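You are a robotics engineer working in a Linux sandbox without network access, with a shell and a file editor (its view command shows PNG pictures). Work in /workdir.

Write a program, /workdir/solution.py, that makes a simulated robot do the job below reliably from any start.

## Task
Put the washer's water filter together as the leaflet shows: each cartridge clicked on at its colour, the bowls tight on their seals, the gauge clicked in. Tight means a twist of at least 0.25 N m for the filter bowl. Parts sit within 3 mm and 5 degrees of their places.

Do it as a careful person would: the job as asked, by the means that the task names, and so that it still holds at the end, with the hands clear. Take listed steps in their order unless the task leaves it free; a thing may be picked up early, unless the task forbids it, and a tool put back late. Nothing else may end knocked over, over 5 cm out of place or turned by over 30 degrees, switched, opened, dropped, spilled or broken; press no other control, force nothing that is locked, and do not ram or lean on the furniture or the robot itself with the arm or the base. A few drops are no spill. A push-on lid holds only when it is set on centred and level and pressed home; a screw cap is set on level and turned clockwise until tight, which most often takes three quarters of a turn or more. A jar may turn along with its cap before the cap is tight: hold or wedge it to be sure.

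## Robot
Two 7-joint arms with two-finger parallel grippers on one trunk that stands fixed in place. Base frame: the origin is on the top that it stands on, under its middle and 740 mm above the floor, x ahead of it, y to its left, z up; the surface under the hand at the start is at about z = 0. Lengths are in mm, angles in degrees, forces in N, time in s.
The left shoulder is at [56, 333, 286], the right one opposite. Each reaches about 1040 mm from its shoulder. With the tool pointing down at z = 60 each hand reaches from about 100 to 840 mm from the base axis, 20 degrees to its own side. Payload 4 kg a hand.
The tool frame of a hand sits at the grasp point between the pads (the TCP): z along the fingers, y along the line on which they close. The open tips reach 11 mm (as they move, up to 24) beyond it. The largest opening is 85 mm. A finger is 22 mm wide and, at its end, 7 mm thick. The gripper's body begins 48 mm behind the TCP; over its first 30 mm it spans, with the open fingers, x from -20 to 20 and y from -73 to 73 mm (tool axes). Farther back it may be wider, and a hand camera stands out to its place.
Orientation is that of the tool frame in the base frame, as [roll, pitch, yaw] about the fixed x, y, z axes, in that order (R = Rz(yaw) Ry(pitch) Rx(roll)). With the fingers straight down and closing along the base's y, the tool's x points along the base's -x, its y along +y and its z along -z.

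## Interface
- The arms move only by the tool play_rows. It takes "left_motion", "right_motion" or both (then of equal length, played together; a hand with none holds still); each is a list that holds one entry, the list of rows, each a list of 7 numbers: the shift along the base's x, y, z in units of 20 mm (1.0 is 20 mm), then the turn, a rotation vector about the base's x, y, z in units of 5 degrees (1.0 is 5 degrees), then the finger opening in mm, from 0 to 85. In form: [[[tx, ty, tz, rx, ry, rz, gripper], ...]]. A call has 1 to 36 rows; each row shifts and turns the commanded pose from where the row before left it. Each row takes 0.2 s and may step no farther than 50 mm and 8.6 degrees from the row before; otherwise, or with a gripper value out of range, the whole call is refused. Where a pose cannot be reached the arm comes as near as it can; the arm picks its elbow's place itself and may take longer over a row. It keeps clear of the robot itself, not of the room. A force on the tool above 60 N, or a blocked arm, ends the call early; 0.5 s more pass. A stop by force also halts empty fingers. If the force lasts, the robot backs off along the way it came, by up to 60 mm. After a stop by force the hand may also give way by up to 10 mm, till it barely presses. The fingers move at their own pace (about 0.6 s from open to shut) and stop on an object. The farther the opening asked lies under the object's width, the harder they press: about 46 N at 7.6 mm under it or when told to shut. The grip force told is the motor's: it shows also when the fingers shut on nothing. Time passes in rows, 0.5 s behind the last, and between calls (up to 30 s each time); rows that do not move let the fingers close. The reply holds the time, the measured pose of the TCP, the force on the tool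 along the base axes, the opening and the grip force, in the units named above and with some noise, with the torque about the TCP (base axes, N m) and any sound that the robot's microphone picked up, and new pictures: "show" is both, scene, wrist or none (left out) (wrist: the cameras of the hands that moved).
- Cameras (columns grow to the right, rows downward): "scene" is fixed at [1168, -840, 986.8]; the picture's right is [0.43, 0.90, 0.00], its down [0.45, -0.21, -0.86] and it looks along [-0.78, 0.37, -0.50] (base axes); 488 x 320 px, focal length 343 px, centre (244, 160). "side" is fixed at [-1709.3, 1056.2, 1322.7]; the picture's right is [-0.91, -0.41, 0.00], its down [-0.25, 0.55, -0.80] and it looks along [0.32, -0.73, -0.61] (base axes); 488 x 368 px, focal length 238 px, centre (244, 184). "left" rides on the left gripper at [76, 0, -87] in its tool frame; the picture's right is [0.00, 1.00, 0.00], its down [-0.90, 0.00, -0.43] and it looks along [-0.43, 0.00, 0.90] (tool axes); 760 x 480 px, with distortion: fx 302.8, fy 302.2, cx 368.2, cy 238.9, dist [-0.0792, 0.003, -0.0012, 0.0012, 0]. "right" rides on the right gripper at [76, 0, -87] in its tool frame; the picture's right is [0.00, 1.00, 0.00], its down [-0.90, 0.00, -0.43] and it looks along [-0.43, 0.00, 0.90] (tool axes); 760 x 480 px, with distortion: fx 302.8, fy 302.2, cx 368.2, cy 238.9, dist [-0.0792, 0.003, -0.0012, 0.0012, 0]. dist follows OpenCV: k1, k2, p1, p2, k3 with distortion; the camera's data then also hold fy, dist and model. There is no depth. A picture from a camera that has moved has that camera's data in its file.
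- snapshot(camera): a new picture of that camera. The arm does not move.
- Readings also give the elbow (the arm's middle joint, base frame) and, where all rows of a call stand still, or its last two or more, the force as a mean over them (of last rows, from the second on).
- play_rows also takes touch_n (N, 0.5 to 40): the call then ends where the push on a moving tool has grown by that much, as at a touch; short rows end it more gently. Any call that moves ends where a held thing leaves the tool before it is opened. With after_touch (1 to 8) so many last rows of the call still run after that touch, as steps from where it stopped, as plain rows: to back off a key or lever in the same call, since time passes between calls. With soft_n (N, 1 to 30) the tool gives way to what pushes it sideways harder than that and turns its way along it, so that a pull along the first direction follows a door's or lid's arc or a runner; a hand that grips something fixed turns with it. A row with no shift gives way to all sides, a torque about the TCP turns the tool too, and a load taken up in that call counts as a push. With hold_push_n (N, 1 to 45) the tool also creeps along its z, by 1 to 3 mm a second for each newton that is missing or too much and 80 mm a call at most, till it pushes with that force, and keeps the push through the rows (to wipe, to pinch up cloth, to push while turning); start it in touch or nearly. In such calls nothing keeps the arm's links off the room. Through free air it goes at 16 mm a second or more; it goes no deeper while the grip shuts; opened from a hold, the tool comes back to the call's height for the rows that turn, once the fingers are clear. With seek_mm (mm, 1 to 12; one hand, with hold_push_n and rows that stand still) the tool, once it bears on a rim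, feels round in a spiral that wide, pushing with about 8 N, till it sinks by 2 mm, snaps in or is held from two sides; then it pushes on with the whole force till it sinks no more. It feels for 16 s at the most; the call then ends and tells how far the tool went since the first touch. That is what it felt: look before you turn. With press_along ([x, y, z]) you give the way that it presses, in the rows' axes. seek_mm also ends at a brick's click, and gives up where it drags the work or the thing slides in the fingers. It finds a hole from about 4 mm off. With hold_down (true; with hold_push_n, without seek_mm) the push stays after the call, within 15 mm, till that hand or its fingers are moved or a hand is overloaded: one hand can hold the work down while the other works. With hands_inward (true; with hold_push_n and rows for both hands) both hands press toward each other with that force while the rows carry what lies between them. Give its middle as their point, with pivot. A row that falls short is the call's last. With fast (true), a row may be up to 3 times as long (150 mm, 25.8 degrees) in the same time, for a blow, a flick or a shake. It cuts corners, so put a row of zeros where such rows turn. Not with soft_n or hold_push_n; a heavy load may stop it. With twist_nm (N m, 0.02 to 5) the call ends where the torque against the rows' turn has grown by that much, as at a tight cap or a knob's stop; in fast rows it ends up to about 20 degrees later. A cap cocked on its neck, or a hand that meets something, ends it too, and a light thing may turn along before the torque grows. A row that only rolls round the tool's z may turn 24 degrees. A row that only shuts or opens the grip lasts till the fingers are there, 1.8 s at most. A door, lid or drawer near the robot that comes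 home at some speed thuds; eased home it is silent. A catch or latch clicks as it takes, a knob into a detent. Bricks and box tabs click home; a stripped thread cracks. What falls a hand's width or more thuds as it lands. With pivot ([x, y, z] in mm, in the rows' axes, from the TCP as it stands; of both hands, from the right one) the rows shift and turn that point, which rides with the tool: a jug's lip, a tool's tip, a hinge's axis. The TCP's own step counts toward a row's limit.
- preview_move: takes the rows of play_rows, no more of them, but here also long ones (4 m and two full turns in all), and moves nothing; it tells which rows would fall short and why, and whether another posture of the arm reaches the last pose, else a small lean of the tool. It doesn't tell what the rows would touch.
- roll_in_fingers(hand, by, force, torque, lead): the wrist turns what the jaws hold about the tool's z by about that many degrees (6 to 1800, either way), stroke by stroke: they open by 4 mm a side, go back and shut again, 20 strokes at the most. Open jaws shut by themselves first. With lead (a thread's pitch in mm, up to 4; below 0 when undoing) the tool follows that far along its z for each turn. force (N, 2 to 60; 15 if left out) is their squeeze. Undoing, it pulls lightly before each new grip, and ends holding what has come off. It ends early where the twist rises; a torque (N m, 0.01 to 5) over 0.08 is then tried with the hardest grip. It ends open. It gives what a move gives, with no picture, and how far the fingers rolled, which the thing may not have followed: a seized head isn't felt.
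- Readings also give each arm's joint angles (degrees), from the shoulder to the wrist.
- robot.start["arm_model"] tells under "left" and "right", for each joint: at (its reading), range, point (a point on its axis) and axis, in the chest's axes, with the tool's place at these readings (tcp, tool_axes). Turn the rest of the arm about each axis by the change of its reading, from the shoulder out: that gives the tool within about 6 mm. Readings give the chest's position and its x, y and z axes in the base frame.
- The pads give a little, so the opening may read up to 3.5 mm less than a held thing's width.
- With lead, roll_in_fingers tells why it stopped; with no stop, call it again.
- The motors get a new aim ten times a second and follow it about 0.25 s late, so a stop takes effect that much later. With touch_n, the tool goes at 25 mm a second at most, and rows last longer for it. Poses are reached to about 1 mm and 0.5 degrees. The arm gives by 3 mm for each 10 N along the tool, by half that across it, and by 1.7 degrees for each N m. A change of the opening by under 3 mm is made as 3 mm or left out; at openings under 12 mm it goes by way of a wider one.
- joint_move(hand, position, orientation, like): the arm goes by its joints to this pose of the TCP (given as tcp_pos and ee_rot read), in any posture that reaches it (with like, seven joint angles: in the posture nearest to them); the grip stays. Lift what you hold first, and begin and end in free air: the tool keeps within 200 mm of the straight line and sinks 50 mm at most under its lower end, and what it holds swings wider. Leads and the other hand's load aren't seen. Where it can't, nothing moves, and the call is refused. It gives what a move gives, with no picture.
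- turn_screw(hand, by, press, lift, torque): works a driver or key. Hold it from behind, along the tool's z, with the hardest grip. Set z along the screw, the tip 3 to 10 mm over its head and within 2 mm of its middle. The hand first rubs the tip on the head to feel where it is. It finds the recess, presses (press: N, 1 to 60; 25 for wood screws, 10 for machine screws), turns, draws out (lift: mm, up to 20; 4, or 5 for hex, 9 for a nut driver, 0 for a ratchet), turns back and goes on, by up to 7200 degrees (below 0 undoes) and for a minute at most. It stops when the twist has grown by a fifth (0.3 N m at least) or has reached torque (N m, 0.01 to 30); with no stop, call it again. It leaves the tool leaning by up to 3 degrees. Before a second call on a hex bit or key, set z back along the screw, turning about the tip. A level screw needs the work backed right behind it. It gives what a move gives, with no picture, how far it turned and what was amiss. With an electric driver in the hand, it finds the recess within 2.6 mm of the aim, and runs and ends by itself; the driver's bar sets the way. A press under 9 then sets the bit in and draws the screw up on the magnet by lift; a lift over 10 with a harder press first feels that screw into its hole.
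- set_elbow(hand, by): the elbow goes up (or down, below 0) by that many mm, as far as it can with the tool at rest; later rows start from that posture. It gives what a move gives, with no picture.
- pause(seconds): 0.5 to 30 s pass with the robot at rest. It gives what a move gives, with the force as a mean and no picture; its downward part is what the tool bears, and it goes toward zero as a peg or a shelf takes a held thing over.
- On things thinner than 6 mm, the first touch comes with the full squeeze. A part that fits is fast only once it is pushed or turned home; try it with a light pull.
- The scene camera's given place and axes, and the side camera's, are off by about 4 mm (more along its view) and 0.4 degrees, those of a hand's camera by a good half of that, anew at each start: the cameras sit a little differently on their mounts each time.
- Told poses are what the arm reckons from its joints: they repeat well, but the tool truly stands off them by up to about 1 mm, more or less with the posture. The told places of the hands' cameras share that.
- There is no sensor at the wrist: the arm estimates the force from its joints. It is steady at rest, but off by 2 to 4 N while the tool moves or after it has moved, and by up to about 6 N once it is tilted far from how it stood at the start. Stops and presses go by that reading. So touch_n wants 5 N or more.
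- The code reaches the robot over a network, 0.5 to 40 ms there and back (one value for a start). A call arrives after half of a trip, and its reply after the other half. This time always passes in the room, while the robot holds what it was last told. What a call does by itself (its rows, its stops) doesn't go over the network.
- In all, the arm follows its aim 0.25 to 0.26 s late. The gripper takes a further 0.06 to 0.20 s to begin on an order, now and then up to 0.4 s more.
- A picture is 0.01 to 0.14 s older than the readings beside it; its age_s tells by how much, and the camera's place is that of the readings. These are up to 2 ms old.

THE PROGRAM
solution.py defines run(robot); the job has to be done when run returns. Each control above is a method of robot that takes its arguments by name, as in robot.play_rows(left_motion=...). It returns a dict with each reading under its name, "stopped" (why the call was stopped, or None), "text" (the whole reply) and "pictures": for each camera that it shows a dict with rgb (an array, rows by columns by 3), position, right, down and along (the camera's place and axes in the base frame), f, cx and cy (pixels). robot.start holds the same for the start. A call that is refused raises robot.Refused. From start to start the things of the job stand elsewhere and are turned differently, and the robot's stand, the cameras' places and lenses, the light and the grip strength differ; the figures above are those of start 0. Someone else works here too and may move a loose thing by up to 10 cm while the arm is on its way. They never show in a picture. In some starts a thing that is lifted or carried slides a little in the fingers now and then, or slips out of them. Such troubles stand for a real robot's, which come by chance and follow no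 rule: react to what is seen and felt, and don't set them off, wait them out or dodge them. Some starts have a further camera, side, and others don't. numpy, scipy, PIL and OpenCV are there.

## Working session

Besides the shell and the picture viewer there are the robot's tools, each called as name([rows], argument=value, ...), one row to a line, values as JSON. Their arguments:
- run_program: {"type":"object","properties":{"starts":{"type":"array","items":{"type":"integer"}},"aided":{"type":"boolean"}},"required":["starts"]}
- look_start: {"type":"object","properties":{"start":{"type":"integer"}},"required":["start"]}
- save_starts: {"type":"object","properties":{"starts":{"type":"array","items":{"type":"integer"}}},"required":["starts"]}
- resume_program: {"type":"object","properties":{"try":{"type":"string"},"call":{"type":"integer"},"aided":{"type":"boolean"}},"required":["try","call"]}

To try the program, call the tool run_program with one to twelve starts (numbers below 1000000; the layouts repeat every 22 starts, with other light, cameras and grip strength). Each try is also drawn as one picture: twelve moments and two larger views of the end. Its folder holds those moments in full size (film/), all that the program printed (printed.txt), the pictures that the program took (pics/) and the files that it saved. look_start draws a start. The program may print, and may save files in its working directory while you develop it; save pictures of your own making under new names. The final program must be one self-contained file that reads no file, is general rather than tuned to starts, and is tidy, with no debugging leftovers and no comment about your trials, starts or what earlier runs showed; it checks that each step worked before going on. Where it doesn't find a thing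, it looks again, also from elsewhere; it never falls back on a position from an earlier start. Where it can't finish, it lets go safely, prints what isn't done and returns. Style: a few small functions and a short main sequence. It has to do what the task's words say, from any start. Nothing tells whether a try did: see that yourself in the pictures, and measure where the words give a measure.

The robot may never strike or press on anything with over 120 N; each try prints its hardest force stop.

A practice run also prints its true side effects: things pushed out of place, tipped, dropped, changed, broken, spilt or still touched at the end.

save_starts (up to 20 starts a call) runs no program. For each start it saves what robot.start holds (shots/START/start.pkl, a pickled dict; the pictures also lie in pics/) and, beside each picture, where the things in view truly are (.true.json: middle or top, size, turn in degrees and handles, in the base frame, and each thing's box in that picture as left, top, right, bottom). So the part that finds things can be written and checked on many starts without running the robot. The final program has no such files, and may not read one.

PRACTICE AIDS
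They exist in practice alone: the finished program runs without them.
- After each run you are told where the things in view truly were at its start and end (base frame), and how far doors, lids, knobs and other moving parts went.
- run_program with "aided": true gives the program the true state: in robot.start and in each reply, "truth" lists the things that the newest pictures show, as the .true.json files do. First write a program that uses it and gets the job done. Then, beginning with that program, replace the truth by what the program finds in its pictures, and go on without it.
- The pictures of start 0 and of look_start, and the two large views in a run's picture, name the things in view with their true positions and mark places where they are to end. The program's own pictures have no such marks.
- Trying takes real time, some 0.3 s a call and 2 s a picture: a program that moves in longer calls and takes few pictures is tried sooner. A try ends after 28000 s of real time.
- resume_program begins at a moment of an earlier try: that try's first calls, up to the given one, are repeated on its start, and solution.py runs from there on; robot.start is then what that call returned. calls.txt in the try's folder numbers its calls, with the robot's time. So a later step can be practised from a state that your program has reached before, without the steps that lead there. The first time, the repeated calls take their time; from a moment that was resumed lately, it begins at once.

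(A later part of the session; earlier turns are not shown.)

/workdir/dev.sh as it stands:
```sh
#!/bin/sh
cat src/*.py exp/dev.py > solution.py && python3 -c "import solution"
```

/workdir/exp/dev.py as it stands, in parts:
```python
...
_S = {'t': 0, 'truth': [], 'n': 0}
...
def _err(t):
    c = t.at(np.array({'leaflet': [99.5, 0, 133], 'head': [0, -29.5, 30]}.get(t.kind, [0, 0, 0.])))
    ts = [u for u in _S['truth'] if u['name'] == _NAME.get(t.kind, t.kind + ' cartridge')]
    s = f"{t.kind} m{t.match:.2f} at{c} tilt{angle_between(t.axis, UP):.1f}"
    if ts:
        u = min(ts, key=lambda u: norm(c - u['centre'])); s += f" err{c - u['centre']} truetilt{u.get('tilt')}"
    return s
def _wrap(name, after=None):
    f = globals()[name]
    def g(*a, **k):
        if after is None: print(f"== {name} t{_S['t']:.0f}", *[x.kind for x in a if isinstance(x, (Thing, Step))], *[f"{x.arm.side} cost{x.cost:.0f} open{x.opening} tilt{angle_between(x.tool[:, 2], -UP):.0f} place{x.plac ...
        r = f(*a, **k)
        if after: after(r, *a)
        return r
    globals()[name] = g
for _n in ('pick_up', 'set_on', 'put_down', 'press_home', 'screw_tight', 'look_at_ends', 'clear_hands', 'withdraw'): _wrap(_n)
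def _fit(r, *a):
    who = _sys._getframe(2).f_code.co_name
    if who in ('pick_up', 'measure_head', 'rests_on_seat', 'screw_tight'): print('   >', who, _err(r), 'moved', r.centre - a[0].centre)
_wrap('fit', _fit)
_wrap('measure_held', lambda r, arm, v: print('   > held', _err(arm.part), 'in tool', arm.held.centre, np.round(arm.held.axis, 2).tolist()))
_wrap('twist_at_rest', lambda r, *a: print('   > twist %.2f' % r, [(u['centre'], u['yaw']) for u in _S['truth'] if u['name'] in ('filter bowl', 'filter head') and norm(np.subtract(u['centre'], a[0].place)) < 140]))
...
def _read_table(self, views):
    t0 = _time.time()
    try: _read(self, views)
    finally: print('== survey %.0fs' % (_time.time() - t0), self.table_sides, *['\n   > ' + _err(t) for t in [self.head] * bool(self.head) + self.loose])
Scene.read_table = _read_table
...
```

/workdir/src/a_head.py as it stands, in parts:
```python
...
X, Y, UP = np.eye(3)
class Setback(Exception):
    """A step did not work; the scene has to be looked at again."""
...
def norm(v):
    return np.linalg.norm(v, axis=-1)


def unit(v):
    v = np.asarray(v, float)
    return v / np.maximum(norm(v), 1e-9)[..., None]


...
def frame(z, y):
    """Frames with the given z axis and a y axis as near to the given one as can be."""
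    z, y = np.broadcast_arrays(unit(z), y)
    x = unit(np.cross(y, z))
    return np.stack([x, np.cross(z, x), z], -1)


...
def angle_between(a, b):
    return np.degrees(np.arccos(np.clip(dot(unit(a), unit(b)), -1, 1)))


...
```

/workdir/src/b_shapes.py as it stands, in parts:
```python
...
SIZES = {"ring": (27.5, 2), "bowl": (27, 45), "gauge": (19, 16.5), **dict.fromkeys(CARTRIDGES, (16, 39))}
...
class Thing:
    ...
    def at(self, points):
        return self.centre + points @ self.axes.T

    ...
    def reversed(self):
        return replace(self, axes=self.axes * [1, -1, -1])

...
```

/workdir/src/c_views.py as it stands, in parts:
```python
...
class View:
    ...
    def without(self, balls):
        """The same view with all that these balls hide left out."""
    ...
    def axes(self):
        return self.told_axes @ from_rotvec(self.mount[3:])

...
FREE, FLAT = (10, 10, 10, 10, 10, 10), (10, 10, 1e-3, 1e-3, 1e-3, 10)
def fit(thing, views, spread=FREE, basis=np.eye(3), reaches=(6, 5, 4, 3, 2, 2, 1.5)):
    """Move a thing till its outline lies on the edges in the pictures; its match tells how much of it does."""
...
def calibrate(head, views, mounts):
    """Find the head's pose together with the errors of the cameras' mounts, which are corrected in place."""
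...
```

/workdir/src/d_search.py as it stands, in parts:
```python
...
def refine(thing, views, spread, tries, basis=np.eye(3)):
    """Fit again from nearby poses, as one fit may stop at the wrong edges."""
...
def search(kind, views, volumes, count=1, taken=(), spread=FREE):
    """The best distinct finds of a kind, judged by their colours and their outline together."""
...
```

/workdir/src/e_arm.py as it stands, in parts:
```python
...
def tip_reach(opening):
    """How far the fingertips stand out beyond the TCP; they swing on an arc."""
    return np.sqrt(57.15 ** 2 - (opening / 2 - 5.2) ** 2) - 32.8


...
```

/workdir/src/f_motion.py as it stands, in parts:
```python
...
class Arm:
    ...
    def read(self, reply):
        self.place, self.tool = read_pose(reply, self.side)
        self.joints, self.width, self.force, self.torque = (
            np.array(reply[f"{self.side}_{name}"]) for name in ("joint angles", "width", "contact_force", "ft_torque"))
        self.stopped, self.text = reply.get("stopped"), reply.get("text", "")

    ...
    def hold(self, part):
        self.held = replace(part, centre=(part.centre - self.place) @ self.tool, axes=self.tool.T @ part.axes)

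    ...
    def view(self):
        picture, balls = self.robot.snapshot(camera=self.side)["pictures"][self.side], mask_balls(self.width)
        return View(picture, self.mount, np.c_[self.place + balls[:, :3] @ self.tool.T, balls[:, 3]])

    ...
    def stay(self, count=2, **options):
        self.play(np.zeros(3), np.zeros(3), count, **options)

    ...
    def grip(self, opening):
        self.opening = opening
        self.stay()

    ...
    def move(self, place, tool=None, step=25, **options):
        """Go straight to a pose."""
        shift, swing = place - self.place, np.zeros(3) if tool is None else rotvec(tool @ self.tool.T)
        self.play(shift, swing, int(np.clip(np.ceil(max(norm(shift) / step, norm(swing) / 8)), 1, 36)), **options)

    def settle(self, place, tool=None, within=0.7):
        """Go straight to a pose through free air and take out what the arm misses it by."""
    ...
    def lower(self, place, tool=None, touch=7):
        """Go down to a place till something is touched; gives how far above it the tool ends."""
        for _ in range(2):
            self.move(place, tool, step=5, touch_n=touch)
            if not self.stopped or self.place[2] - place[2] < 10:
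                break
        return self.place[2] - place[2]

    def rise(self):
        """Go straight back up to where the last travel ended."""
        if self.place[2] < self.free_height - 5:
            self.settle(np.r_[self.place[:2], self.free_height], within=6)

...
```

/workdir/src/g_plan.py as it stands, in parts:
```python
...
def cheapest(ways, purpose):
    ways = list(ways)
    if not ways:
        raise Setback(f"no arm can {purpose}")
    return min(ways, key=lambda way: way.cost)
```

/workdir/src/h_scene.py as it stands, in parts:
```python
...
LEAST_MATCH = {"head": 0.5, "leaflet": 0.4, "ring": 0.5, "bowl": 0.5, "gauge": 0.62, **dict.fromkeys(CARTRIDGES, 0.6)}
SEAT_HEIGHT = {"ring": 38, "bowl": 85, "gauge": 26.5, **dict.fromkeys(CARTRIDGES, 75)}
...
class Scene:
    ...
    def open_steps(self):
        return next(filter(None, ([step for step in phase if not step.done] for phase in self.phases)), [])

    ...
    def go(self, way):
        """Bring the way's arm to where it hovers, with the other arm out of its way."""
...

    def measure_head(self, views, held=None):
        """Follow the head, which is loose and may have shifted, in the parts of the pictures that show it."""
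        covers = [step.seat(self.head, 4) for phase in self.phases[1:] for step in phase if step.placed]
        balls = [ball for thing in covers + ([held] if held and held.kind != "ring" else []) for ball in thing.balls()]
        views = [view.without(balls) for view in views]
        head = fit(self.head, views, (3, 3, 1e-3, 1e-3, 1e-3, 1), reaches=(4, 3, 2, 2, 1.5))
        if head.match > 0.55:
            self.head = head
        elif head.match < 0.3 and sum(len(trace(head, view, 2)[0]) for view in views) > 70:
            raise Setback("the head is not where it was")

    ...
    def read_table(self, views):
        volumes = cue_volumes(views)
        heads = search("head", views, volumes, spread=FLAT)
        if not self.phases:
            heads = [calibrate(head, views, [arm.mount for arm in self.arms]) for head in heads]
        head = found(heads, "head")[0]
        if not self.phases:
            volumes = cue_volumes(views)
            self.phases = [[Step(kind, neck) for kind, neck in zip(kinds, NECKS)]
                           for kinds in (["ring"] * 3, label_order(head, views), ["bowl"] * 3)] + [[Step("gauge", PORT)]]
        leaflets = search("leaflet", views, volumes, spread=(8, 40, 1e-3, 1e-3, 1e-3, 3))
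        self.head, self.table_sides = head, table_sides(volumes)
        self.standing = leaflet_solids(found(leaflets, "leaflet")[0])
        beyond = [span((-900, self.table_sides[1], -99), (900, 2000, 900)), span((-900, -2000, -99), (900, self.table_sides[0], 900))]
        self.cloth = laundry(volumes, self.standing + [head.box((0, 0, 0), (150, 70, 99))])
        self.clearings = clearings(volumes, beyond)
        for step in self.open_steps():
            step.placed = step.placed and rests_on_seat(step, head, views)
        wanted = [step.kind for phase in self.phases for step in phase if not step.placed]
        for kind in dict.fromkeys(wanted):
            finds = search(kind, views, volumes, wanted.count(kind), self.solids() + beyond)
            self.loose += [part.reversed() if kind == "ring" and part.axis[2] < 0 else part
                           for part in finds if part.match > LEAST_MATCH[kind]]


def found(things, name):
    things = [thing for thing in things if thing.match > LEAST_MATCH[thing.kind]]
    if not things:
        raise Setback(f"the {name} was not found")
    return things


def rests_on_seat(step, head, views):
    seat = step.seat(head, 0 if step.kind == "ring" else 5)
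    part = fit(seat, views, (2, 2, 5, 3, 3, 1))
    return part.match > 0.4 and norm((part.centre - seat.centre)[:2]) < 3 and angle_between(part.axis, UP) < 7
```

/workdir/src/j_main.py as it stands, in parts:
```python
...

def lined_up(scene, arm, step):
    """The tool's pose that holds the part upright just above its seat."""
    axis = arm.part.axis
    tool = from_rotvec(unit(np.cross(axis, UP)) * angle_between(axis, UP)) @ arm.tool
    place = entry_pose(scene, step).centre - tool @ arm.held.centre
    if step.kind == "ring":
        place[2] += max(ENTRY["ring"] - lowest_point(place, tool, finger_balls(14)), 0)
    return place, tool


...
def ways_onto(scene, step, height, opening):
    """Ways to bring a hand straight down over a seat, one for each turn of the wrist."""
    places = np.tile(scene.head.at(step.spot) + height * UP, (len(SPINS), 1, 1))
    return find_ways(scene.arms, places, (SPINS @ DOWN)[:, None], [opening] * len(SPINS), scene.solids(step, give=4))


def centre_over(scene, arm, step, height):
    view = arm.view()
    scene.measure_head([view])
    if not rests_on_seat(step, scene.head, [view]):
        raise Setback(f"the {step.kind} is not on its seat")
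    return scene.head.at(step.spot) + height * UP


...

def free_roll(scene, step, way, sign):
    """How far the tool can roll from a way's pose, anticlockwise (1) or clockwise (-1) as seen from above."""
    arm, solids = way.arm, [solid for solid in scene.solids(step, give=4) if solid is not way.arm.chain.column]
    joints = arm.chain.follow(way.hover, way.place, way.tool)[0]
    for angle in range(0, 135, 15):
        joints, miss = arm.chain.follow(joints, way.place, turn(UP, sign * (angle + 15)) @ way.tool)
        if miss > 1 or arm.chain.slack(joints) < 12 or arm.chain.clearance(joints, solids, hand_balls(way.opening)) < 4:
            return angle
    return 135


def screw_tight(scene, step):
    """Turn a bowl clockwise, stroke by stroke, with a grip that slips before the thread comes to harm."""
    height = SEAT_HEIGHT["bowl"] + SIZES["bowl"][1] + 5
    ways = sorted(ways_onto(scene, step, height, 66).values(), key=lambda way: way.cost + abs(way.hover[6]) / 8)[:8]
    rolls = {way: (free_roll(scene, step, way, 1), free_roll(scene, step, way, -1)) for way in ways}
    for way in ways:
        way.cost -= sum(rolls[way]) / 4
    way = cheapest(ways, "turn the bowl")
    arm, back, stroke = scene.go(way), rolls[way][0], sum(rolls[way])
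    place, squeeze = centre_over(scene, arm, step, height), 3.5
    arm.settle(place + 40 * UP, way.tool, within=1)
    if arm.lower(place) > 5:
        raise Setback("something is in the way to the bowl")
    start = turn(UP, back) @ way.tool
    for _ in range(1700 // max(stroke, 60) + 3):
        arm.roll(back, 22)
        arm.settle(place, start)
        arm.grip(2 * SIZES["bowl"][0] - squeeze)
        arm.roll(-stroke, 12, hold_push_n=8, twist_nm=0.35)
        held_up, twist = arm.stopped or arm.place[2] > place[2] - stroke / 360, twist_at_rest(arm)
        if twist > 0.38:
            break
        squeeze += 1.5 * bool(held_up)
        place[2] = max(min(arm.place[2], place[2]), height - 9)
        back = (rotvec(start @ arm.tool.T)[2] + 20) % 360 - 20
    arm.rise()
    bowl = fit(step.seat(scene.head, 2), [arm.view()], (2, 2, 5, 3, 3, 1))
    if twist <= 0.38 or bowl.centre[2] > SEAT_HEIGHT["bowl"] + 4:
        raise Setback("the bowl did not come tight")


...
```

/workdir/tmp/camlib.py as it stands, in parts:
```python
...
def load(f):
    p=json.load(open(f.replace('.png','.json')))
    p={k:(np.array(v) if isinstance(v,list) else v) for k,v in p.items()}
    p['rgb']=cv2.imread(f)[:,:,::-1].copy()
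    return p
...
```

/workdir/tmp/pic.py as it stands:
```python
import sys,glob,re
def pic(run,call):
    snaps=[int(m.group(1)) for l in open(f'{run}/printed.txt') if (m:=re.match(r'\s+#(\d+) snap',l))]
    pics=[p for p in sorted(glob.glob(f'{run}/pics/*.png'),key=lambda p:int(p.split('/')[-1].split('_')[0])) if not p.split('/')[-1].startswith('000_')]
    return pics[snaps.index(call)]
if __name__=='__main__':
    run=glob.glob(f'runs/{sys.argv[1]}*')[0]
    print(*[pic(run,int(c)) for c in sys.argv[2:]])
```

View /workdir/tmp/o.png

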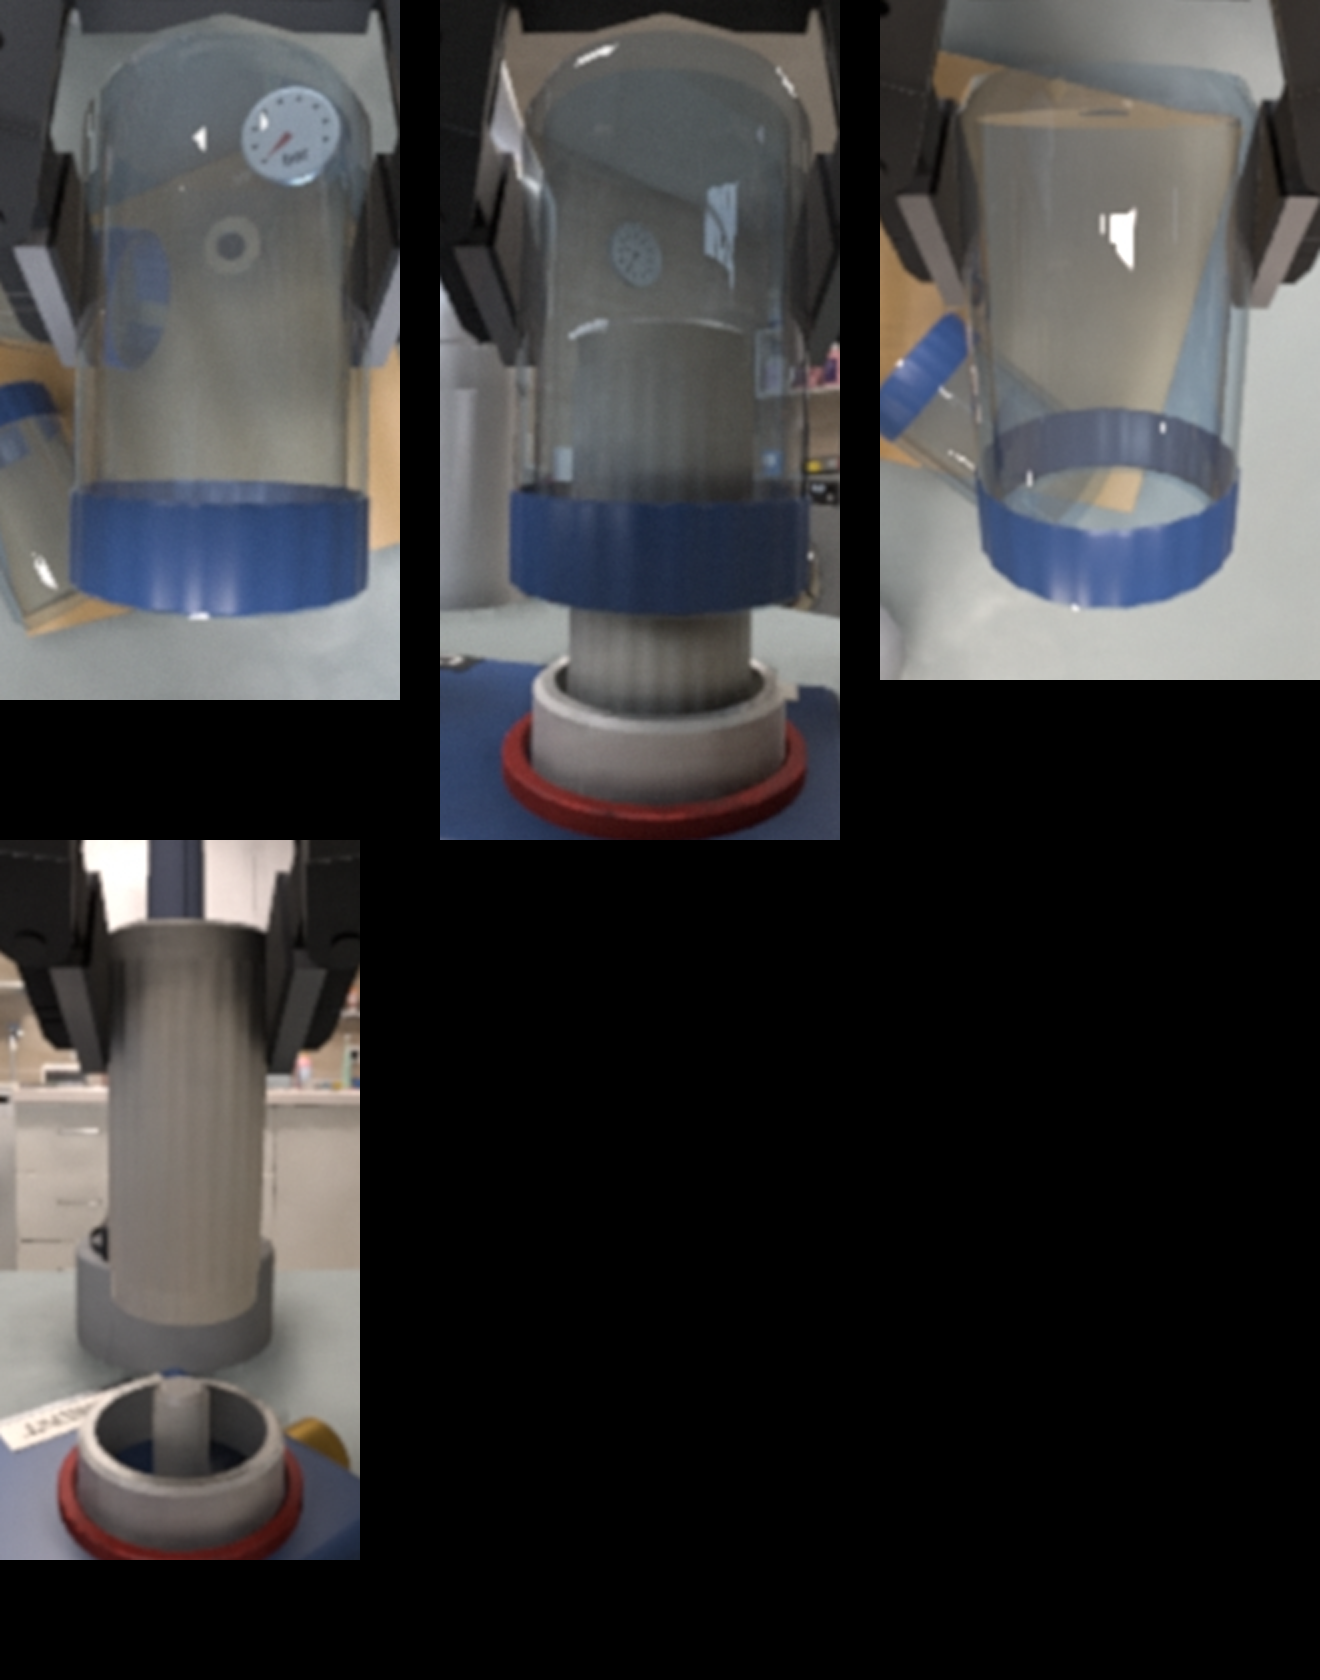

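```bash
cd /workdir
python3 - <<'E'
import sys; sys.path.insert(0,'tmp')
import json,glob
from collections import Counter
c=Counter()
for f in glob.glob('shots/*/pics/*.true.json')+glob.glob('shots/*/*.true.json'):
    d=json.load(open(f))
    for t in (d if isinstance(d,list) else d.get('things',d.get('truth',[]))):
        if any(k in t['name'] for k in('cartridge','filter bowl','gauge','ring')): c[(t['name'].split()[-1],t.get('tilt'),(t.get('centre') or t.get('middle'))[2])]+=1
print(sorted(c.items()))
E
python3 - <<'E'
import re
p='/workdir/src/j_main.py'; s=open(p).read()
a=s.index('def centre_over'); b=s.index('def free_roll')
s=s[:a]+'''def centre_over(scene, way, step, height):
    """Bring the open or shut fingers to just above a height over a seat; gives that place."""
    arm = scene.go(way)
    scene.measure_head([arm.view()])
    place = scene.head.at(step.spot) + height * UP
    arm.settle(place + 40 * UP, way.tool, within=1)
    return place


def feel_top(scene, step):
    """Lower shut fingertips onto a part; gives the arm and the height that its tool has when the part is home."""
    height = SEAT_HEIGHT[step.kind] + SIZES[step.kind][1] + tip_reach(0)
    way = cheapest(ways_onto(scene, step, height, 0).values(), f"touch the {step.kind}")
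    way.arm.lower(centre_over(scene, way, step, height) - 6 * UP)
    step.placed = -4 < way.arm.place[2] - height < 14
    if not step.placed:
        raise Setback(f"the {step.kind} is not on its seat")
    return way.arm, height


def press_home(scene, step):
    """Push a cartridge or the gauge down till it clicks."""
    arm, height = feel_top(scene, step)
    arm.stay(8, hold_push_n=45)
    if arm.place[2] > height + 2.5:
        arm.move(arm.place - 4 * UP, step=0.5)
    step.placed = arm.place[2] < height + 2.5
    arm.rise()
    if not step.placed:
        raise Setback(f"the {step.kind} did not click home")


'''+s[b:]
s=s.replace('''    arm, back, stroke = scene.go(way), rolls[way][0], sum(rolls[way])
    place, squeeze = centre_over(scene, arm, step, height), 3.5
    arm.settle(place + 40 * UP, way.tool, within=1)
''','''    arm, back, stroke = way.arm, rolls[way][0], sum(rolls[way])
    place, squeeze = centre_over(scene, way, step, height), 3.5
''')
s=s.replace('''        arm.grip(2 * SIZES["bowl"][0] - squeeze)
''','''        arm.grip(2 * SIZES["bowl"][0] - squeeze)
        if arm.width < arm.opening + 1.5:
            step.placed = False
            raise Setback("the bowl is not on its seat")
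''')
s=s.replace('''    bowl = fit(step.seat(scene.head, 2), [arm.view()], (2, 2, 5, 3, 3, 1))
    if twist <= 0.38 or bowl.centre[2] > SEAT_HEIGHT["bowl"] + 4:
        raise Setback("the bowl did not come tight")
''','''    arm, height = feel_top(scene, step)
    home = arm.place[2] < height + 2.5
    arm.rise()
    if twist <= 0.38 or not home:
        raise Setback("the bowl did not come tight on its seal")
''')
s=s.replace("if not rests_on_seat(step, scene.head, [view]):\n        raise Setback(\"the ring","if not ring_is_seated(step, scene.head, [view]):\n        raise Setback(\"the ring")
open(p,'w').write(s)
p='/workdir/src/h_scene.py'; s=open(p).read()
a=s.index('def rests_on_seat')
s=s[:a]+'''def ring_is_seated(step, head, views):
    seat = step.seat(head)
    ring = fit(seat, views, (2, 2, 5, 3, 3, 1))
    return ring.match > 0.4 and norm((ring.centre - seat.centre)[:2]) < 3 and angle_between(ring.axis, UP) < 7


def levelled(part):
    """A part that nearly lies or stands on its support does so exactly; a ring has no wrong way up."""
    part = part.reversed() if part.kind == "ring" and part.axis[2] < 0 else part
    for axis in (UP, -UP, unit(part.axis * [1, 1, 0])):
        if angle_between(part.axis, axis) < (6 if axis[2] else 3.5) and axis.any():
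            return replace(part, axes=frame(axis, part.axes[:, 1]))
    return part
'''
s=s.replace('''        for step in self.open_steps():
            step.placed = step.placed and rests_on_seat(step, head, views)
''','''        for step in self.open_steps():
            step.placed = step.placed and (step.kind != "ring" or ring_is_seated(step, head, views))
''')
s=s.replace('''            self.loose += [part.reversed() if kind == "ring" and part.axis[2] < 0 else part
                           for part in finds if part.match > LEAST_MATCH[kind]]
''','''            self.loose += [levelled(part) for part in finds if part.match > LEAST_MATCH[kind]]
''')
s=s.replace('''    def measure_head(self, views, held=None):
        """Follow the head, which is loose and may have shifted, in the parts of the pictures that show it."""
        covers = [step.seat(self.head, 4) for phase in self.phases[1:] for step in phase if step.placed]
        balls = [ball for thing in covers + ([held] if held and held.kind != "ring" else []) for ball in thing.balls()]
        views = [view.without(balls) for view in views]
''','''    def uncovered(self, head, views, held=None):
        """The pictures without the parts that hide the head."""
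        covers = [step.seat(head, 4) for phase in self.phases[1:] for step in phase if step.placed]
        balls = [ball for thing in covers + ([held] if held and held.kind != "ring" else []) for ball in thing.balls()]
        return [view.without(balls) for view in views]

    def find_head(self, views, volumes):
        heads = search("head", views, volumes, spread=FLAT)
        if not self.phases:
            return [calibrate(head, views, [arm.mount for arm in self.arms]) for head in heads]
        heads = [refine(head, self.uncovered(head, views), FLAT, 3) for head in heads + [self.head]]
        return [max(heads, key=lambda head: head.match)]

    def measure_head(self, views, held=None):
        """Follow the head, which is loose and may have shifted."""
        views = self.uncovered(self.head, views, held)
''')
s=s.replace('''        heads = search("head", views, volumes, spread=FLAT)
        if not self.phases:
            heads = [calibrate(head, views, [arm.mount for arm in self.arms]) for head in heads]
        head = found(heads, "head")[0]
''','''        head = found(self.find_head(views, volumes), "head")[0]
''')
open(p,'w').write(s)
p='/workdir/exp/dev.py'; s=open(p).read()
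s=s.replace("'rests_on_seat', 'screw_tight'): print('   >', who, _err(r), 'moved', r.centre - a[0].centre)","'ring_is_seated'): print('   >', who, _err(r), 'moved', r.centre - a[0].centre)")
s=s.replace("_wrap('measure_held', lambda","""import pickle as _pk
_REC = []
def _pack(v): return dict(lens={k: x for k, x in v.lens.items() if k != 'rgb'}, png=cv2.imencode('.png', np.asarray(v.lens['rgb']))[1], mount=v.mount.copy(), clear=cv2.imencode('.png', np.uint8(v.clear))[1], side=id(v.mount))
def _save(**k):
    _REC.append(dict(k, n=_S['n'], truth=_S['truth'])); _pk.dump(_REC[-1], open('rec_%04d_%s.pkl' % (_S['n'], k['what']), 'wb'))
_mh = measure_held
def measure_held(arm, view):
    _save(what='held', view=_pack(view), place=arm.place, tool=arm.tool, held=vars(arm.held).copy(), width=arm.width)
    return _mh(arm, view)
_wrap('measure_held', lambda""")
s=s.replace("    t0 = _time.time()\n","    t0 = _time.time()\n    if self.phases: _save(what='survey', views=[_pack(v) for v in views], head=vars(self.head).copy(), phases=[[vars(s).copy() for s in p] for p in self.phases])\n")
s=s.replace("'press_home', 'screw_tight',","'press_home', 'screw_tight', 'feel_top',")
open(p,'w').write(s)
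E
./dev.sh && echo ok
```

```text
[(('bowl', 0, 53.0), 16), (('bowl', 83, 32.0), 4), (('bowl', 83, 33.0), 4), (('bowl', 90, 27.0), 24), (('bowl', 90, 34.0), 4), (('bowl', 90, 35.0), 72), (('bowl', 97, 32.0), 4), (('bowl', 98, 32.0), 4), (('cartridge', 0, 47.0), 20), (('cartridge', 83, 21.0), 4), (('cartridge', 90, 16.0), 48), (('cartridge', 90, 24.0), 48), (('cartridge', 91, 24.0), 8), (('cartridge', 97, 21.0), 4), (('gauge', 0, 17.0), 12), (('gauge', 0, 25.0), 28), (('gauge', 90, 19.0), 4), (('ring', 0, 19.0), 132)]
ok
```

```bash
cd /workdir && python3 - <<'E'
p='/workdir/src/j_main.py'; s=open(p).read()
a=s.index('def measure_held'); b=s.index('def lined_up')
s=s[:a]+'''def measure_held(arm, view):
    """A ring shifts as it is pinched. Other parts stay as they were taken unless the picture shows that they slid."""
    ring = arm.held.kind == "ring"
    spread = np.array((3, 2, 3, 6, 6, 6) if ring else (4, 0.6, 4, 0.5, 6, 0.5))
    still = 0 if ring else fit(arm.part, [view], spread / 12, arm.tool, reaches=(2, 1.5, 1.5)).match
    slid = fit(arm.part, [view], spread, arm.tool)
    if slid.match < 0.6:
        slid = refine(slid, [view], 2 * spread, 12, arm.tool)
    if slid.match > max(0.4, still + 0.15):
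        arm.hold(slid)


'''+s[b:]
open(p,'w').write(s)
E
./dev.sh
```

```text
(no output)
```

run_program(starts=[3,9,25], aided=true)

```text
start 3: the program ran to its end; ended at 2495 s after 1111 calls; force stops 3, the hardest at 90 N; side effects: none; picture: runs/018_start3/film.png
truly, at the start (base frame, mm): filter head middle [269.0, -25.0, 30.0], turned -13.0 degrees; seal ring middle [257.0, 332.0, 19.0], turned -86.0 degrees; seal ring middle [262.0, 260.0, 19.0], turned -86.0 degrees; seal ring middle [268.0, 188.0, 19.0], turned -86.0 degrees; sediment cartridge middle [352.0, 267.0, 47.0], turned -86.0 degrees; filter bowl middle [368.0, -272.0, 53.0], turned -105.0 degrees; carbon cartridge middle [375.0, 330.0, 24.0], turned 49.0 degrees; filter bowl middle [343.0, -397.0, 35.0], turned -176.0 degrees; resin cartridge middle [373.0, 136.0, 21.0], turned -158.0 degrees; filter bowl middle [255.0, -344.0, 53.0], turned -105.0 degrees; pressure gauge middle [196.0, -313.0, 17.0], turned 78.0 degrees; filter leaflet middle [554.0, 33.0, 133.0], turned -93.0 degrees; bowl board middle [311.0, -308.0, 11.0], turned -105.0 degrees; seal board middle [307.0, 264.0, 9.0], turned -86.0 degrees
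truly, at the end (base frame, mm): filter head middle [-33.0, -171.0, 28.0], turned -16.0 degrees; seal ring middle [58.0, -166.0, 38.0], turned -13.0 degrees; sediment cartridge middle [-107.0, -119.0, 72.0], turned -73.0 degrees; filter bowl middle [-107.0, -119.0, 82.0], turned -117.0 degrees; carbon cartridge middle [-25.0, -142.0, 74.0], turned 80.0 degrees; filter bowl middle [56.0, -165.0, 85.0], turned 25.0 degrees; resin cartridge middle [56.0, -166.0, 75.0], turned 69.0 degrees; filter bowl middle [-26.0, -142.0, 83.0], turned 139.0 degrees; pressure gauge middle [-86.0, -203.0, 27.0], turned -74.0 degrees; iron heat dial middle [145.0, 784.0, 218.0], turned to 0.0 degrees (shut 0.0, open 270.0); iron middle [140.0, 770.0, 215.0], turned 70.0 degrees; handkerchief middle [-250.0, 770.0, 140.0], its own corners [[-113.0, 647.0, 140.0], [-127.0, 907.0, 140.0], [-387.0, 893.0, 140.0], [-373.0, 633.0, 140.0]], 100% lying open; blue shorts middle [539.0, -399.0, 33.0], its own corners (two of the hem, then the upper outer ends) [[493.0, -389.0, 1.0], [502.0, -519.0, 1.0], [607.0, -517.0, 6.0], [632.0, -369.0, 2.0]], the middle of its top edge [559.0, -475.0, 1.0], 18% lying open; ironing board middle [-250.0, 770.0, -301.0], turned 180.0 degrees; bowl board middle [312.0, -308.0, 11.0], turned -105.0 degrees
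truly, parts that move: iron heat dial turns from 0 (shut) to 270 (open) degrees: 0 at the start, 0 to 0 on the way, 0 at the end
s so far: 4, the hardest at 90 N
  #1096 snap right
== survey 18s [np.float64(-636.0), np.float64(560.0)] 
   > head m0.86 at[267.2 -23.4  30. ] tilt0.0 err[300.2 147.6   2. ] truetilt1 
   > gauge m0.63 at[  94.9 -184.9   22.2] tilt80.9 err[180.9  18.1  -4.8] truetilt1
== pick_up t2434 gauge left cost10 open52 tilt15 place[  87.7 -191.    37.1]
  #1097 jm r t2463 p[399.9, -469.8, 269.6] F[-0.3, -0.5, -0.6] Tz-0.01 w85.1/0.0 q[-75, 44, -97, 100, 44, 87, 153] dq0  stops so far: 4, the hardest at 90 N
  #1098 rows[0.0, 0.0, 0.0]r0o52 l t2464 p[-40.2, 639.8, 269.8] F[0.5, -0.4, -1.8] Tz-0.16 w52.1/0.2   stops so far: 4, the hardest at 90 N
  #1099 jm l t2467 p[-164.1, 561.2, 451.5] F[2.4, -0.9, -2.0] Tz0.03 w52.1/0.1 q[-114, -24, 10, 106, 10, 64, 105] dq5  stops so far: 4, the hardest at 90 N
  #1100 jm l t2476 p[-188.4, 360.2, 602.1] F[3.2, -1.8, -0.3] Tz0.04 w52.1/0.0 q[-174, -41, 22, 105, 148, -66, -23] dq132  stops so far: 4, the hardest at 90 N
  #1101 jm left REFUSED it found no way there; nothing moved
  #1102 jm left REFUSED it found no way there; nothing moved
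  #1103 jm l t2480 p[-155.4, 323.5, 673.3] F[2.1, -2.2, 0.5] Tz-0.32 w52.1/0.0 q[-169, -51, 27, 107, 144, -56, -12] dq1  stops so far: 4, the hardest at 90 N
  #1104 jm left REFUSED it found no way there; nothing moved
Setback: refused: it found no way there; nothing moved
== withdraw t2480
== clear_hands t2480
  #1105 rows[0.0, 0.0, 0.0]r0o62 l t2481 p[-155.3, 323.3, 671.9] F[2.2, -1.8, 0.9] Tz-0.19 w61.9/0.0   stops so far: 4, the hardest at 90 N
  #1106 jm l t2483 p[88.8, 543.0, 382.7] F[2.6, 0.7, -3.4] Tz0.24 w61.9/0.1 q[-152, -51, 6, 136, 136, -80, -33] dq6  stops so far: 4, the hardest at 90 N
  #1107 jm l t2486 p[-28.7, 643.9, 650.5] F[3.5, -0.9, -5.1] Tz0.58 w61.9/0.1 q[-135, -42, 2, 122, 105, -37, -40] dq4  stops so far: 4, the hardest at 90 N
  #1108 jm l t2489 p[-133.3, 645.8, 794.6] F[3.4, -2.0, -2.6] Tz0.31 w61.9/0.1 q[-125, -34, -2, 109, 72, 0, -45] dq0  stops so far: 4, the hardest at 90 N
  #1109 jm l t2491 p[-150.6, 680.8, 717.1] F[2.5, -1.5, -0.8] Tz0.22 w61.9/0.1 q[-113, -25, -7, 95, 40, 39, -50] dq2  stops so far: 4, the hardest at 90 N
  #1110 jm l t2494 p[-40.5, 639.9, 269.7] F[-0.7, -0.6, -1.7] Tz-0.07 w61.9/0.1 q[-105, 5, 4, 108, 0, 67, -71] dq3  stops so far: 4, the hardest at 90 N
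== clear_hands t2494
  #1111 rows[0.0, 0.0, 0.0]r0o72 l t2495 p[-40.6, 639.9, 269.5] F[-0.4, -0.8, -0.8] Tz-0.07 w72.0/0.0   stops so far: 4, the hardest at 90 N
Not done: gauge
END t 2495.0

start 9: the program ran to its end; ended at 2631 s after 1133 calls; force stops 0; side effects: none; picture: runs/018_start9/film.png
truly, at the start (base frame, mm): filter head middle [210.0, -131.0, 30.0], turned -17.0 degrees; seal ring middle [240.0, 217.0, 19.0], turned -90.0 degrees; seal ring middle [240.0, 145.0, 19.0], turned -90.0 degrees; seal ring middle [240.0, 73.0, 19.0], turned -90.0 degrees; sediment cartridge middle [395.0, 113.0, 21.0], turned 58.0 degrees; filter bowl middle [307.0, -357.0, 35.0], turned 10.0 degrees; carbon cartridge middle [394.0, 236.0, 16.0], turned 91.0 degrees; filter bowl middle [372.0, -515.0, 35.0], turned 36.0 degrees; resin cartridge middle [311.0, 49.0, 24.0], turned 79.0 degrees; filter bowl middle [216.0, -511.0, 33.0], turned -150.0 degrees; pressure gauge middle [216.0, -358.0, 17.0], turned 80.0 degrees; filter leaflet middle [582.0, -163.0, 133.0], turned -89.0 degrees; seal board middle [285.0, 145.0, 9.0], turned -90.0 degrees; blue shorts middle [539.0, -499.0, 33.0], its own corners (two of the hem, then the upper outer ends) [[493.0, -489.0, 1.0], [502.0, -619.0, 1.0], [607.0, -617.0, 6.0], [632.0, -469.0, 2.0]], the middle of its top edge [559.0, -575.0, 1.0], 18% lying open; bowl board middle [323.0, -435.0, 11.0], turned -90.0 degrees
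truly, at the end (base frame, mm): filter head middle [227.0, -184.0, 67.0], turned -18.0 degrees; seal ring middle [309.0, -206.0, 36.0], turned -16.0 degrees; seal ring middle [147.0, -154.0, 36.0], turned -19.0 degrees; seal ring middle [228.0, -180.0, 37.0], turned 135.0 degrees; sediment cartridge middle [159.0, -119.0, 31.0], turned -27.0 degrees; filter bowl middle [323.0, -161.0, 31.0], turned -15.0 degrees; carbon cartridge middle [240.0, -145.0, 31.0], turned 156.0 degrees; filter bowl middle [242.0, -136.0, 31.0], turned -23.0 degrees; resin cartridge middle [321.0, -171.0, 32.0], turned -13.0 degrees; filter bowl middle [162.0, -110.0, 31.0], turned -17.0 degrees; pressure gauge middle [188.0, -167.0, 112.0], turned -9.0 degrees; iron heat dial middle [145.0, 684.0, 218.0], turned to 0.0 degrees (shut 0.0, open 270.0); iron middle [140.0, 670.0, 215.0], turned 70.0 degrees; handkerchief middle [-250.0, 670.0, 140.0], its own corners [[-114.0, 547.0, 140.0], [-127.0, 807.0, 140.0], [-387.0, 793.0, 140.0], [-373.0, 533.0, 140.0]], 100% lying open; ironing board middle [-250.0, 670.0, -301.0], turned -180.0 degrees; bowl board middle [322.0, -434.0, 11.0], turned -90.0 degrees
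truly, parts that move: iron heat dial turns from 0 (shut) to 270 (open) degrees: 0 at the start, 0 to 0 on the way, 0 at the end
3/0.1 q[-97, -38, -94, 108, -30, 82, -2] dq0 
  #1107 jm l t2539 p[290.5, -8.9, 250.2] F[-0.7, 0.4, -0.2] Tz0.28 w85.3/0.0 q[-94, -22, -133, 96, -17, 69, 133] dq1 
  #1108 snap left
  #1109 jm l t2548 p[373.3, 81.5, 250.6] F[-2.6, -0.5, -0.5] Tz0.29 w85.3/0.0 q[-95, -34, -101, 97, -34, 78, -28] dq2 
  #1110 snap left
  #1111 jm l t2551 p[335.2, 211.3, 250.1] F[-1.6, 1.4, 0.6] Tz0.2 w85.3/0.3 q[-93, -40, -73, 113, -38, 82, 11] dq1 
  #1112 snap left
  #1113 jm l t2556 p[336.6, 353.6, 250.0] F[-1.2, -0.8, -0.4] Tz0.25 w85.3/0.1 q[-124, -50, -62, 116, -42, 92, 98] dq4 
  #1114 snap left
  #1115 jm l t2559 p[311.1, 145.1, 278.6] F[-0.3, 0.3, -0.7] Tz0.29 w85.3/0.0 q[-104, -38, -72, 117, -52, 102, 100] dq3 
  #1116 jm l t2561 p[215.8, 20.8, 351.8] F[0.7, -0.7, -2.0] Tz0.26 w85.3/0.0 q[-82, -2, -88, 132, -66, 78, 106] dq5 
  #1117 jm l t2564 p[343.8, 414.9, 584.1] F[0.2, -0.6, -2.6] Tz0.42 w85.3/0.0 q[-108, 21, -46, 127, -83, 112, 126] dq28 
  #1118 jm l t2567 p[296.7, 425.7, 401.0] F[-0.3, -0.3, -0.3] Tz0.47 w85.3/0.1 q[-114, 2, -33, 117, -46, 100, 120] dq7 
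  #1119 jm l t2570 p[81.8, 540.3, 366.6] F[-1.6, 1.1, 0.3] Tz0.3 w85.3/0.0 q[-125, -15, -30, 106, -6, 88, 109] dq7 
  #1120 jm l t2572 p[-39.9, 639.8, 269.2] F[-1.4, -0.4, 1.0] Tz0.3 w85.3/0.0 q[-106, 5, 2, 108, 0, 66, 108] dq2 
  #1121 jm r t2581 p[337.1, -488.2, 279.8] F[0.4, -3.8, 3.0] Tz-0.19 w85.3/0.0 q[45, 11, 88, 110, -12, 70, -117] dq0 
  #1122 snap right
  #1123 jm r t2583 p[335.9, -260.2, 280.3] F[-2.7, -2.4, 0.9] Tz-0.16 w85.3/0.1 q[85, 41, 119, 114, -35, 89, -138] dq1 
  #1124 snap right
  #1125 jm r t2598 p[291.5, -164.5, 280.3] F[0.0, -2.6, 1.9] Tz-0.16 w85.3/0.1 q[130, 13, 111, 114, -13, 71, 146] dq0 
  #1126 snap right
  #1127 jm r t2605 p[357.1, -151.5, 280.3] F[0.1, -1.2, 0.7] Tz-0.26 w85.3/0.0 q[96, 25, 92, 106, -25, 77, 31] dq2 
  #1128 snap right
  #1129 jm r t2606 p[355.8, -252.7, 280.1] F[-1.8, -2.4, 1.5] Tz-0.23 w85.3/0.0 q[92, 25, 105, 112, -25, 76, 30] dq1 
  #1130 snap right
  #1131 jm r t2609 p[359.4, -540.0, 280.1] F[-1.4, -1.3, 2.9] Tz-0.15 w85.3/0.0 q[89, -18, 112, 103, 17, 71, 44] dq4 
  #1132 snap right
== survey 20s [np.float64(-732.0), np.float64(464.0)] 
   > head m0.82 at[ 209.3 -129.4   30. ] tilt0.0 err[-17.7  54.6 -37. ] truetilt96
Setback: the gauge was not found
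== withdraw t2609
== clear_hands t2609
== clear_hands t2609
  #1133 jm r t2631 p[279.7, -640.4, 270.0] F[-0.9, -2.0, 1.6] Tz-0.17 w85.3/0.0 q[76, -19, 119, 101, 18, 70, 38] dq3 
Not done: gauge
END t 2630.9

start 25: the program ran to its end; ended at 2300 s after 1017 calls; force stops 0; side effects: none; picture: runs/018_start25/film.png
truly, at the start (base frame, mm): filter head middle [269.0, -25.0, 30.0], turned -13.0 degrees; seal ring middle [257.0, 332.0, 19.0], turned -86.0 degrees; seal ring middle [262.0, 260.0, 19.0], turned -86.0 degrees; seal ring middle [268.0, 188.0, 19.0], turned -86.0 degrees; sediment cartridge middle [352.0, 267.0, 47.0], turned -86.0 degrees; filter bowl middle [368.0, -272.0, 53.0], turned -105.0 degrees; carbon cartridge middle [375.0, 330.0, 24.0], turned 49.0 degrees; filter bowl middle [343.0, -397.0, 35.0], turned -176.0 degrees; resin cartridge middle [373.0, 136.0, 21.0], turned -158.0 degrees; filter bowl middle [255.0, -344.0, 53.0], turned -105.0 degrees; pressure gauge middle [196.0, -313.0, 17.0], turned 78.0 degrees; filter leaflet middle [554.0, 33.0, 133.0], turned -93.0 degrees; seal board middle [307.0, 264.0, 9.0], turned -86.0 degrees; bowl board middle [311.0, -308.0, 11.0], turned -105.0 degrees
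truly, at the end (base frame, mm): filter head middle [247.0, -95.0, 67.0], turned 2.0 degrees; seal ring middle [332.0, -87.0, 37.0], turned 4.0 degrees; seal ring middle [247.0, -90.0, 36.0], turned 0.0 degrees; seal ring middle [162.0, -94.0, 36.0], turned -2.0 degrees; sediment cartridge middle [160.0, -56.0, 32.0], turned 7.0 degrees; filter bowl middle [160.0, -47.0, 31.0], turned 152.0 degrees; carbon cartridge middle [245.0, -53.0, 32.0], turned -68.0 degrees; filter bowl middle [330.0, -40.0, 31.0], turned -3.0 degrees; resin cartridge middle [330.0, -50.0, 32.0], turned -31.0 degrees; filter bowl middle [245.0, -44.0, 31.0], turned -178.0 degrees; pressure gauge middle [204.0, -92.0, 112.0], turned 12.0 degrees; iron heat dial middle [145.0, 784.0, 218.0], turned to 0.0 degrees (shut 0.0, open 270.0); iron middle [140.0, 770.0, 215.0], turned 70.0 degrees; handkerchief middle [-250.0, 770.0, 140.0], its own corners [[-113.0, 647.0, 140.0], [-127.0, 907.0, 140.0], [-387.0, 893.0, 140.0], [-373.0, 633.0, 140.0]], 100% lying open; blue shorts middle [539.0, -399.0, 33.0], its own corners (two of the hem, then the upper outer ends) [[493.0, -389.0, 1.0], [502.0, -519.0, 1.0], [607.0, -517.0, 6.0], [632.0, -369.0, 2.0]], the middle of its top edge [559.0, -475.0, 1.0], 18% lying open; ironing board middle [-250.0, 770.0, -301.0], turned 180.0 degrees
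truly, parts that move: iron heat dial turns from 0 (shut) to 270 (open) degrees: 0 at the start, 0 to 0 on the way, 0 at the end
 dq2 
  #992 snap left
  #993 jm l t2229 p[389.7, 328.2, 248.6] F[-1.1, 0.7, -1.1] Tz-0.07 w85.3/0.0 q[62, 45, 108, 111, -41, 88, 51] dq2 
  #994 jm l t2233 p[352.6, 443.9, 249.9] F[0.5, 1.1, 1.1] Tz-0.18 w85.3/0.1 q[39, 51, 116, 114, -44, 93, 107] dq3 
  #995 snap left
  #996 jm l t2238 p[295.4, 171.7, 223.1] F[2.2, 2.0, -0.9] Tz-0.24 w85.3/0.0 q[75, 31, 98, 126, -47, 87, 124] dq0 
  #997 jm l t2240 p[29.6, 67.8, 257.2] F[3.1, 2.7, -1.5] Tz0.05 w85.3/0.1 q[106, 7, 71, 137, -48, 77, 138] dq6 
  #998 jm l t2242 p[250.0, 143.1, 293.0] F[1.1, 0.1, -2.4] Tz-0.26 w85.3/0.0 q[79, 9, 106, 137, -49, 88, 116] dq1 
  #999 jm l t2244 p[324.7, 357.4, 347.4] F[1.6, 2.3, -2.7] Tz-0.59 w85.3/0.0 q[50, 13, 140, 137, -49, 100, 96] dq4 
  #1000 jm l t2247 p[168.5, 476.1, 317.4] F[1.6, -0.5, -2.7] Tz-0.23 w85.3/0.1 q[6, 5, 118, 123, -26, 97, 84] dq2 
  #1001 jm l t2249 p[-56.9, 484.3, 322.6] F[1.5, 1.8, -3.2] Tz-0.17 w85.3/0.1 q[-36, -5, 98, 108, -2, 94, 70] dq2 
  #1002 jm l t2252 p[-39.1, 640.6, 269.9] F[0.1, 1.7, -0.7] Tz-0.16 w85.3/0.1 q[2, -15, 98, 110, 16, 68, 90] dq2 
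  #1003 jm r t2256 p[348.9, -523.2, 256.0] F[-1.0, 0.1, -0.1] Tz0.1 w85.3/0.0 q[-84, 31, -76, 100, 28, 79, 82] dq1 
  #1004 jm r t2260 p[306.9, -525.2, 280.4] F[-1.8, 1.6, -1.4] Tz0.22 w85.3/0.1 q[-99, 43, -106, 107, 41, 88, 143] dq1 
  #1005 snap right
  #1006 jm r t2262 p[282.2, -269.7, 280.6] F[-1.6, -0.5, 0.4] Tz0.14 w85.3/0.1 q[-71, 30, -117, 118, 27, 78, 146] dq3 
  #1007 snap right
  #1008 jm r t2264 p[294.5, -184.8, 282.2] F[-0.9, -0.7, 0.2] Tz-0.03 w85.3/0.0 q[-43, 31, -106, 112, 30, 78, 129] dq1 
  #1009 jm r t2266 p[276.2, -91.5, 280.2] F[-0.4, -1.2, 0.3] Tz0.05 w85.3/0.1 q[-16, 30, -92, 106, 30, 78, 116] dq0 
  #1010 snap right
  #1011 jm r t2275 p[373.5, -164.2, 250.0] F[-0.8, -0.8, 0.2] Tz0.16 w85.3/0.0 q[-28, 34, -85, 105, 35, 75, -54] dq1 
  #1012 snap right
  #1013 jm r t2276 p[421.2, -273.5, 280.6] F[-1.1, 0.4, 0.1] Tz0.12 w85.3/0.0 q[-46, 32, -84, 99, 32, 79, -45] dq0 
  #1014 snap right
  #1015 jm r t2279 p[434.3, -466.7, 280.1] F[-2.5, 1.4, 0.2] Tz0.03 w85.3/0.1 q[-68, 32, -74, 94, 31, 79, -14] dq2 
  #1016 snap right
== survey 19s [np.float64(-632.0), np.float64(564.0)] 
   > head m0.91 at[267.9 -27.8  30. ] tilt0.0 err[ 20.9  67.2 -37. ] truetilt96
Setback: the gauge was not found
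== withdraw t2279
== clear_hands t2279
== clear_hands t2279
  #1017 jm r t2300 p[400.0, -560.2, 270.2] F[-0.7, 0.7, -0.4] Tz0.24 w85.3/0.0 q[-79, 34, -73, 93, 32, 78, 2] dq1 
Not done: gauge
END t 2299.8
```

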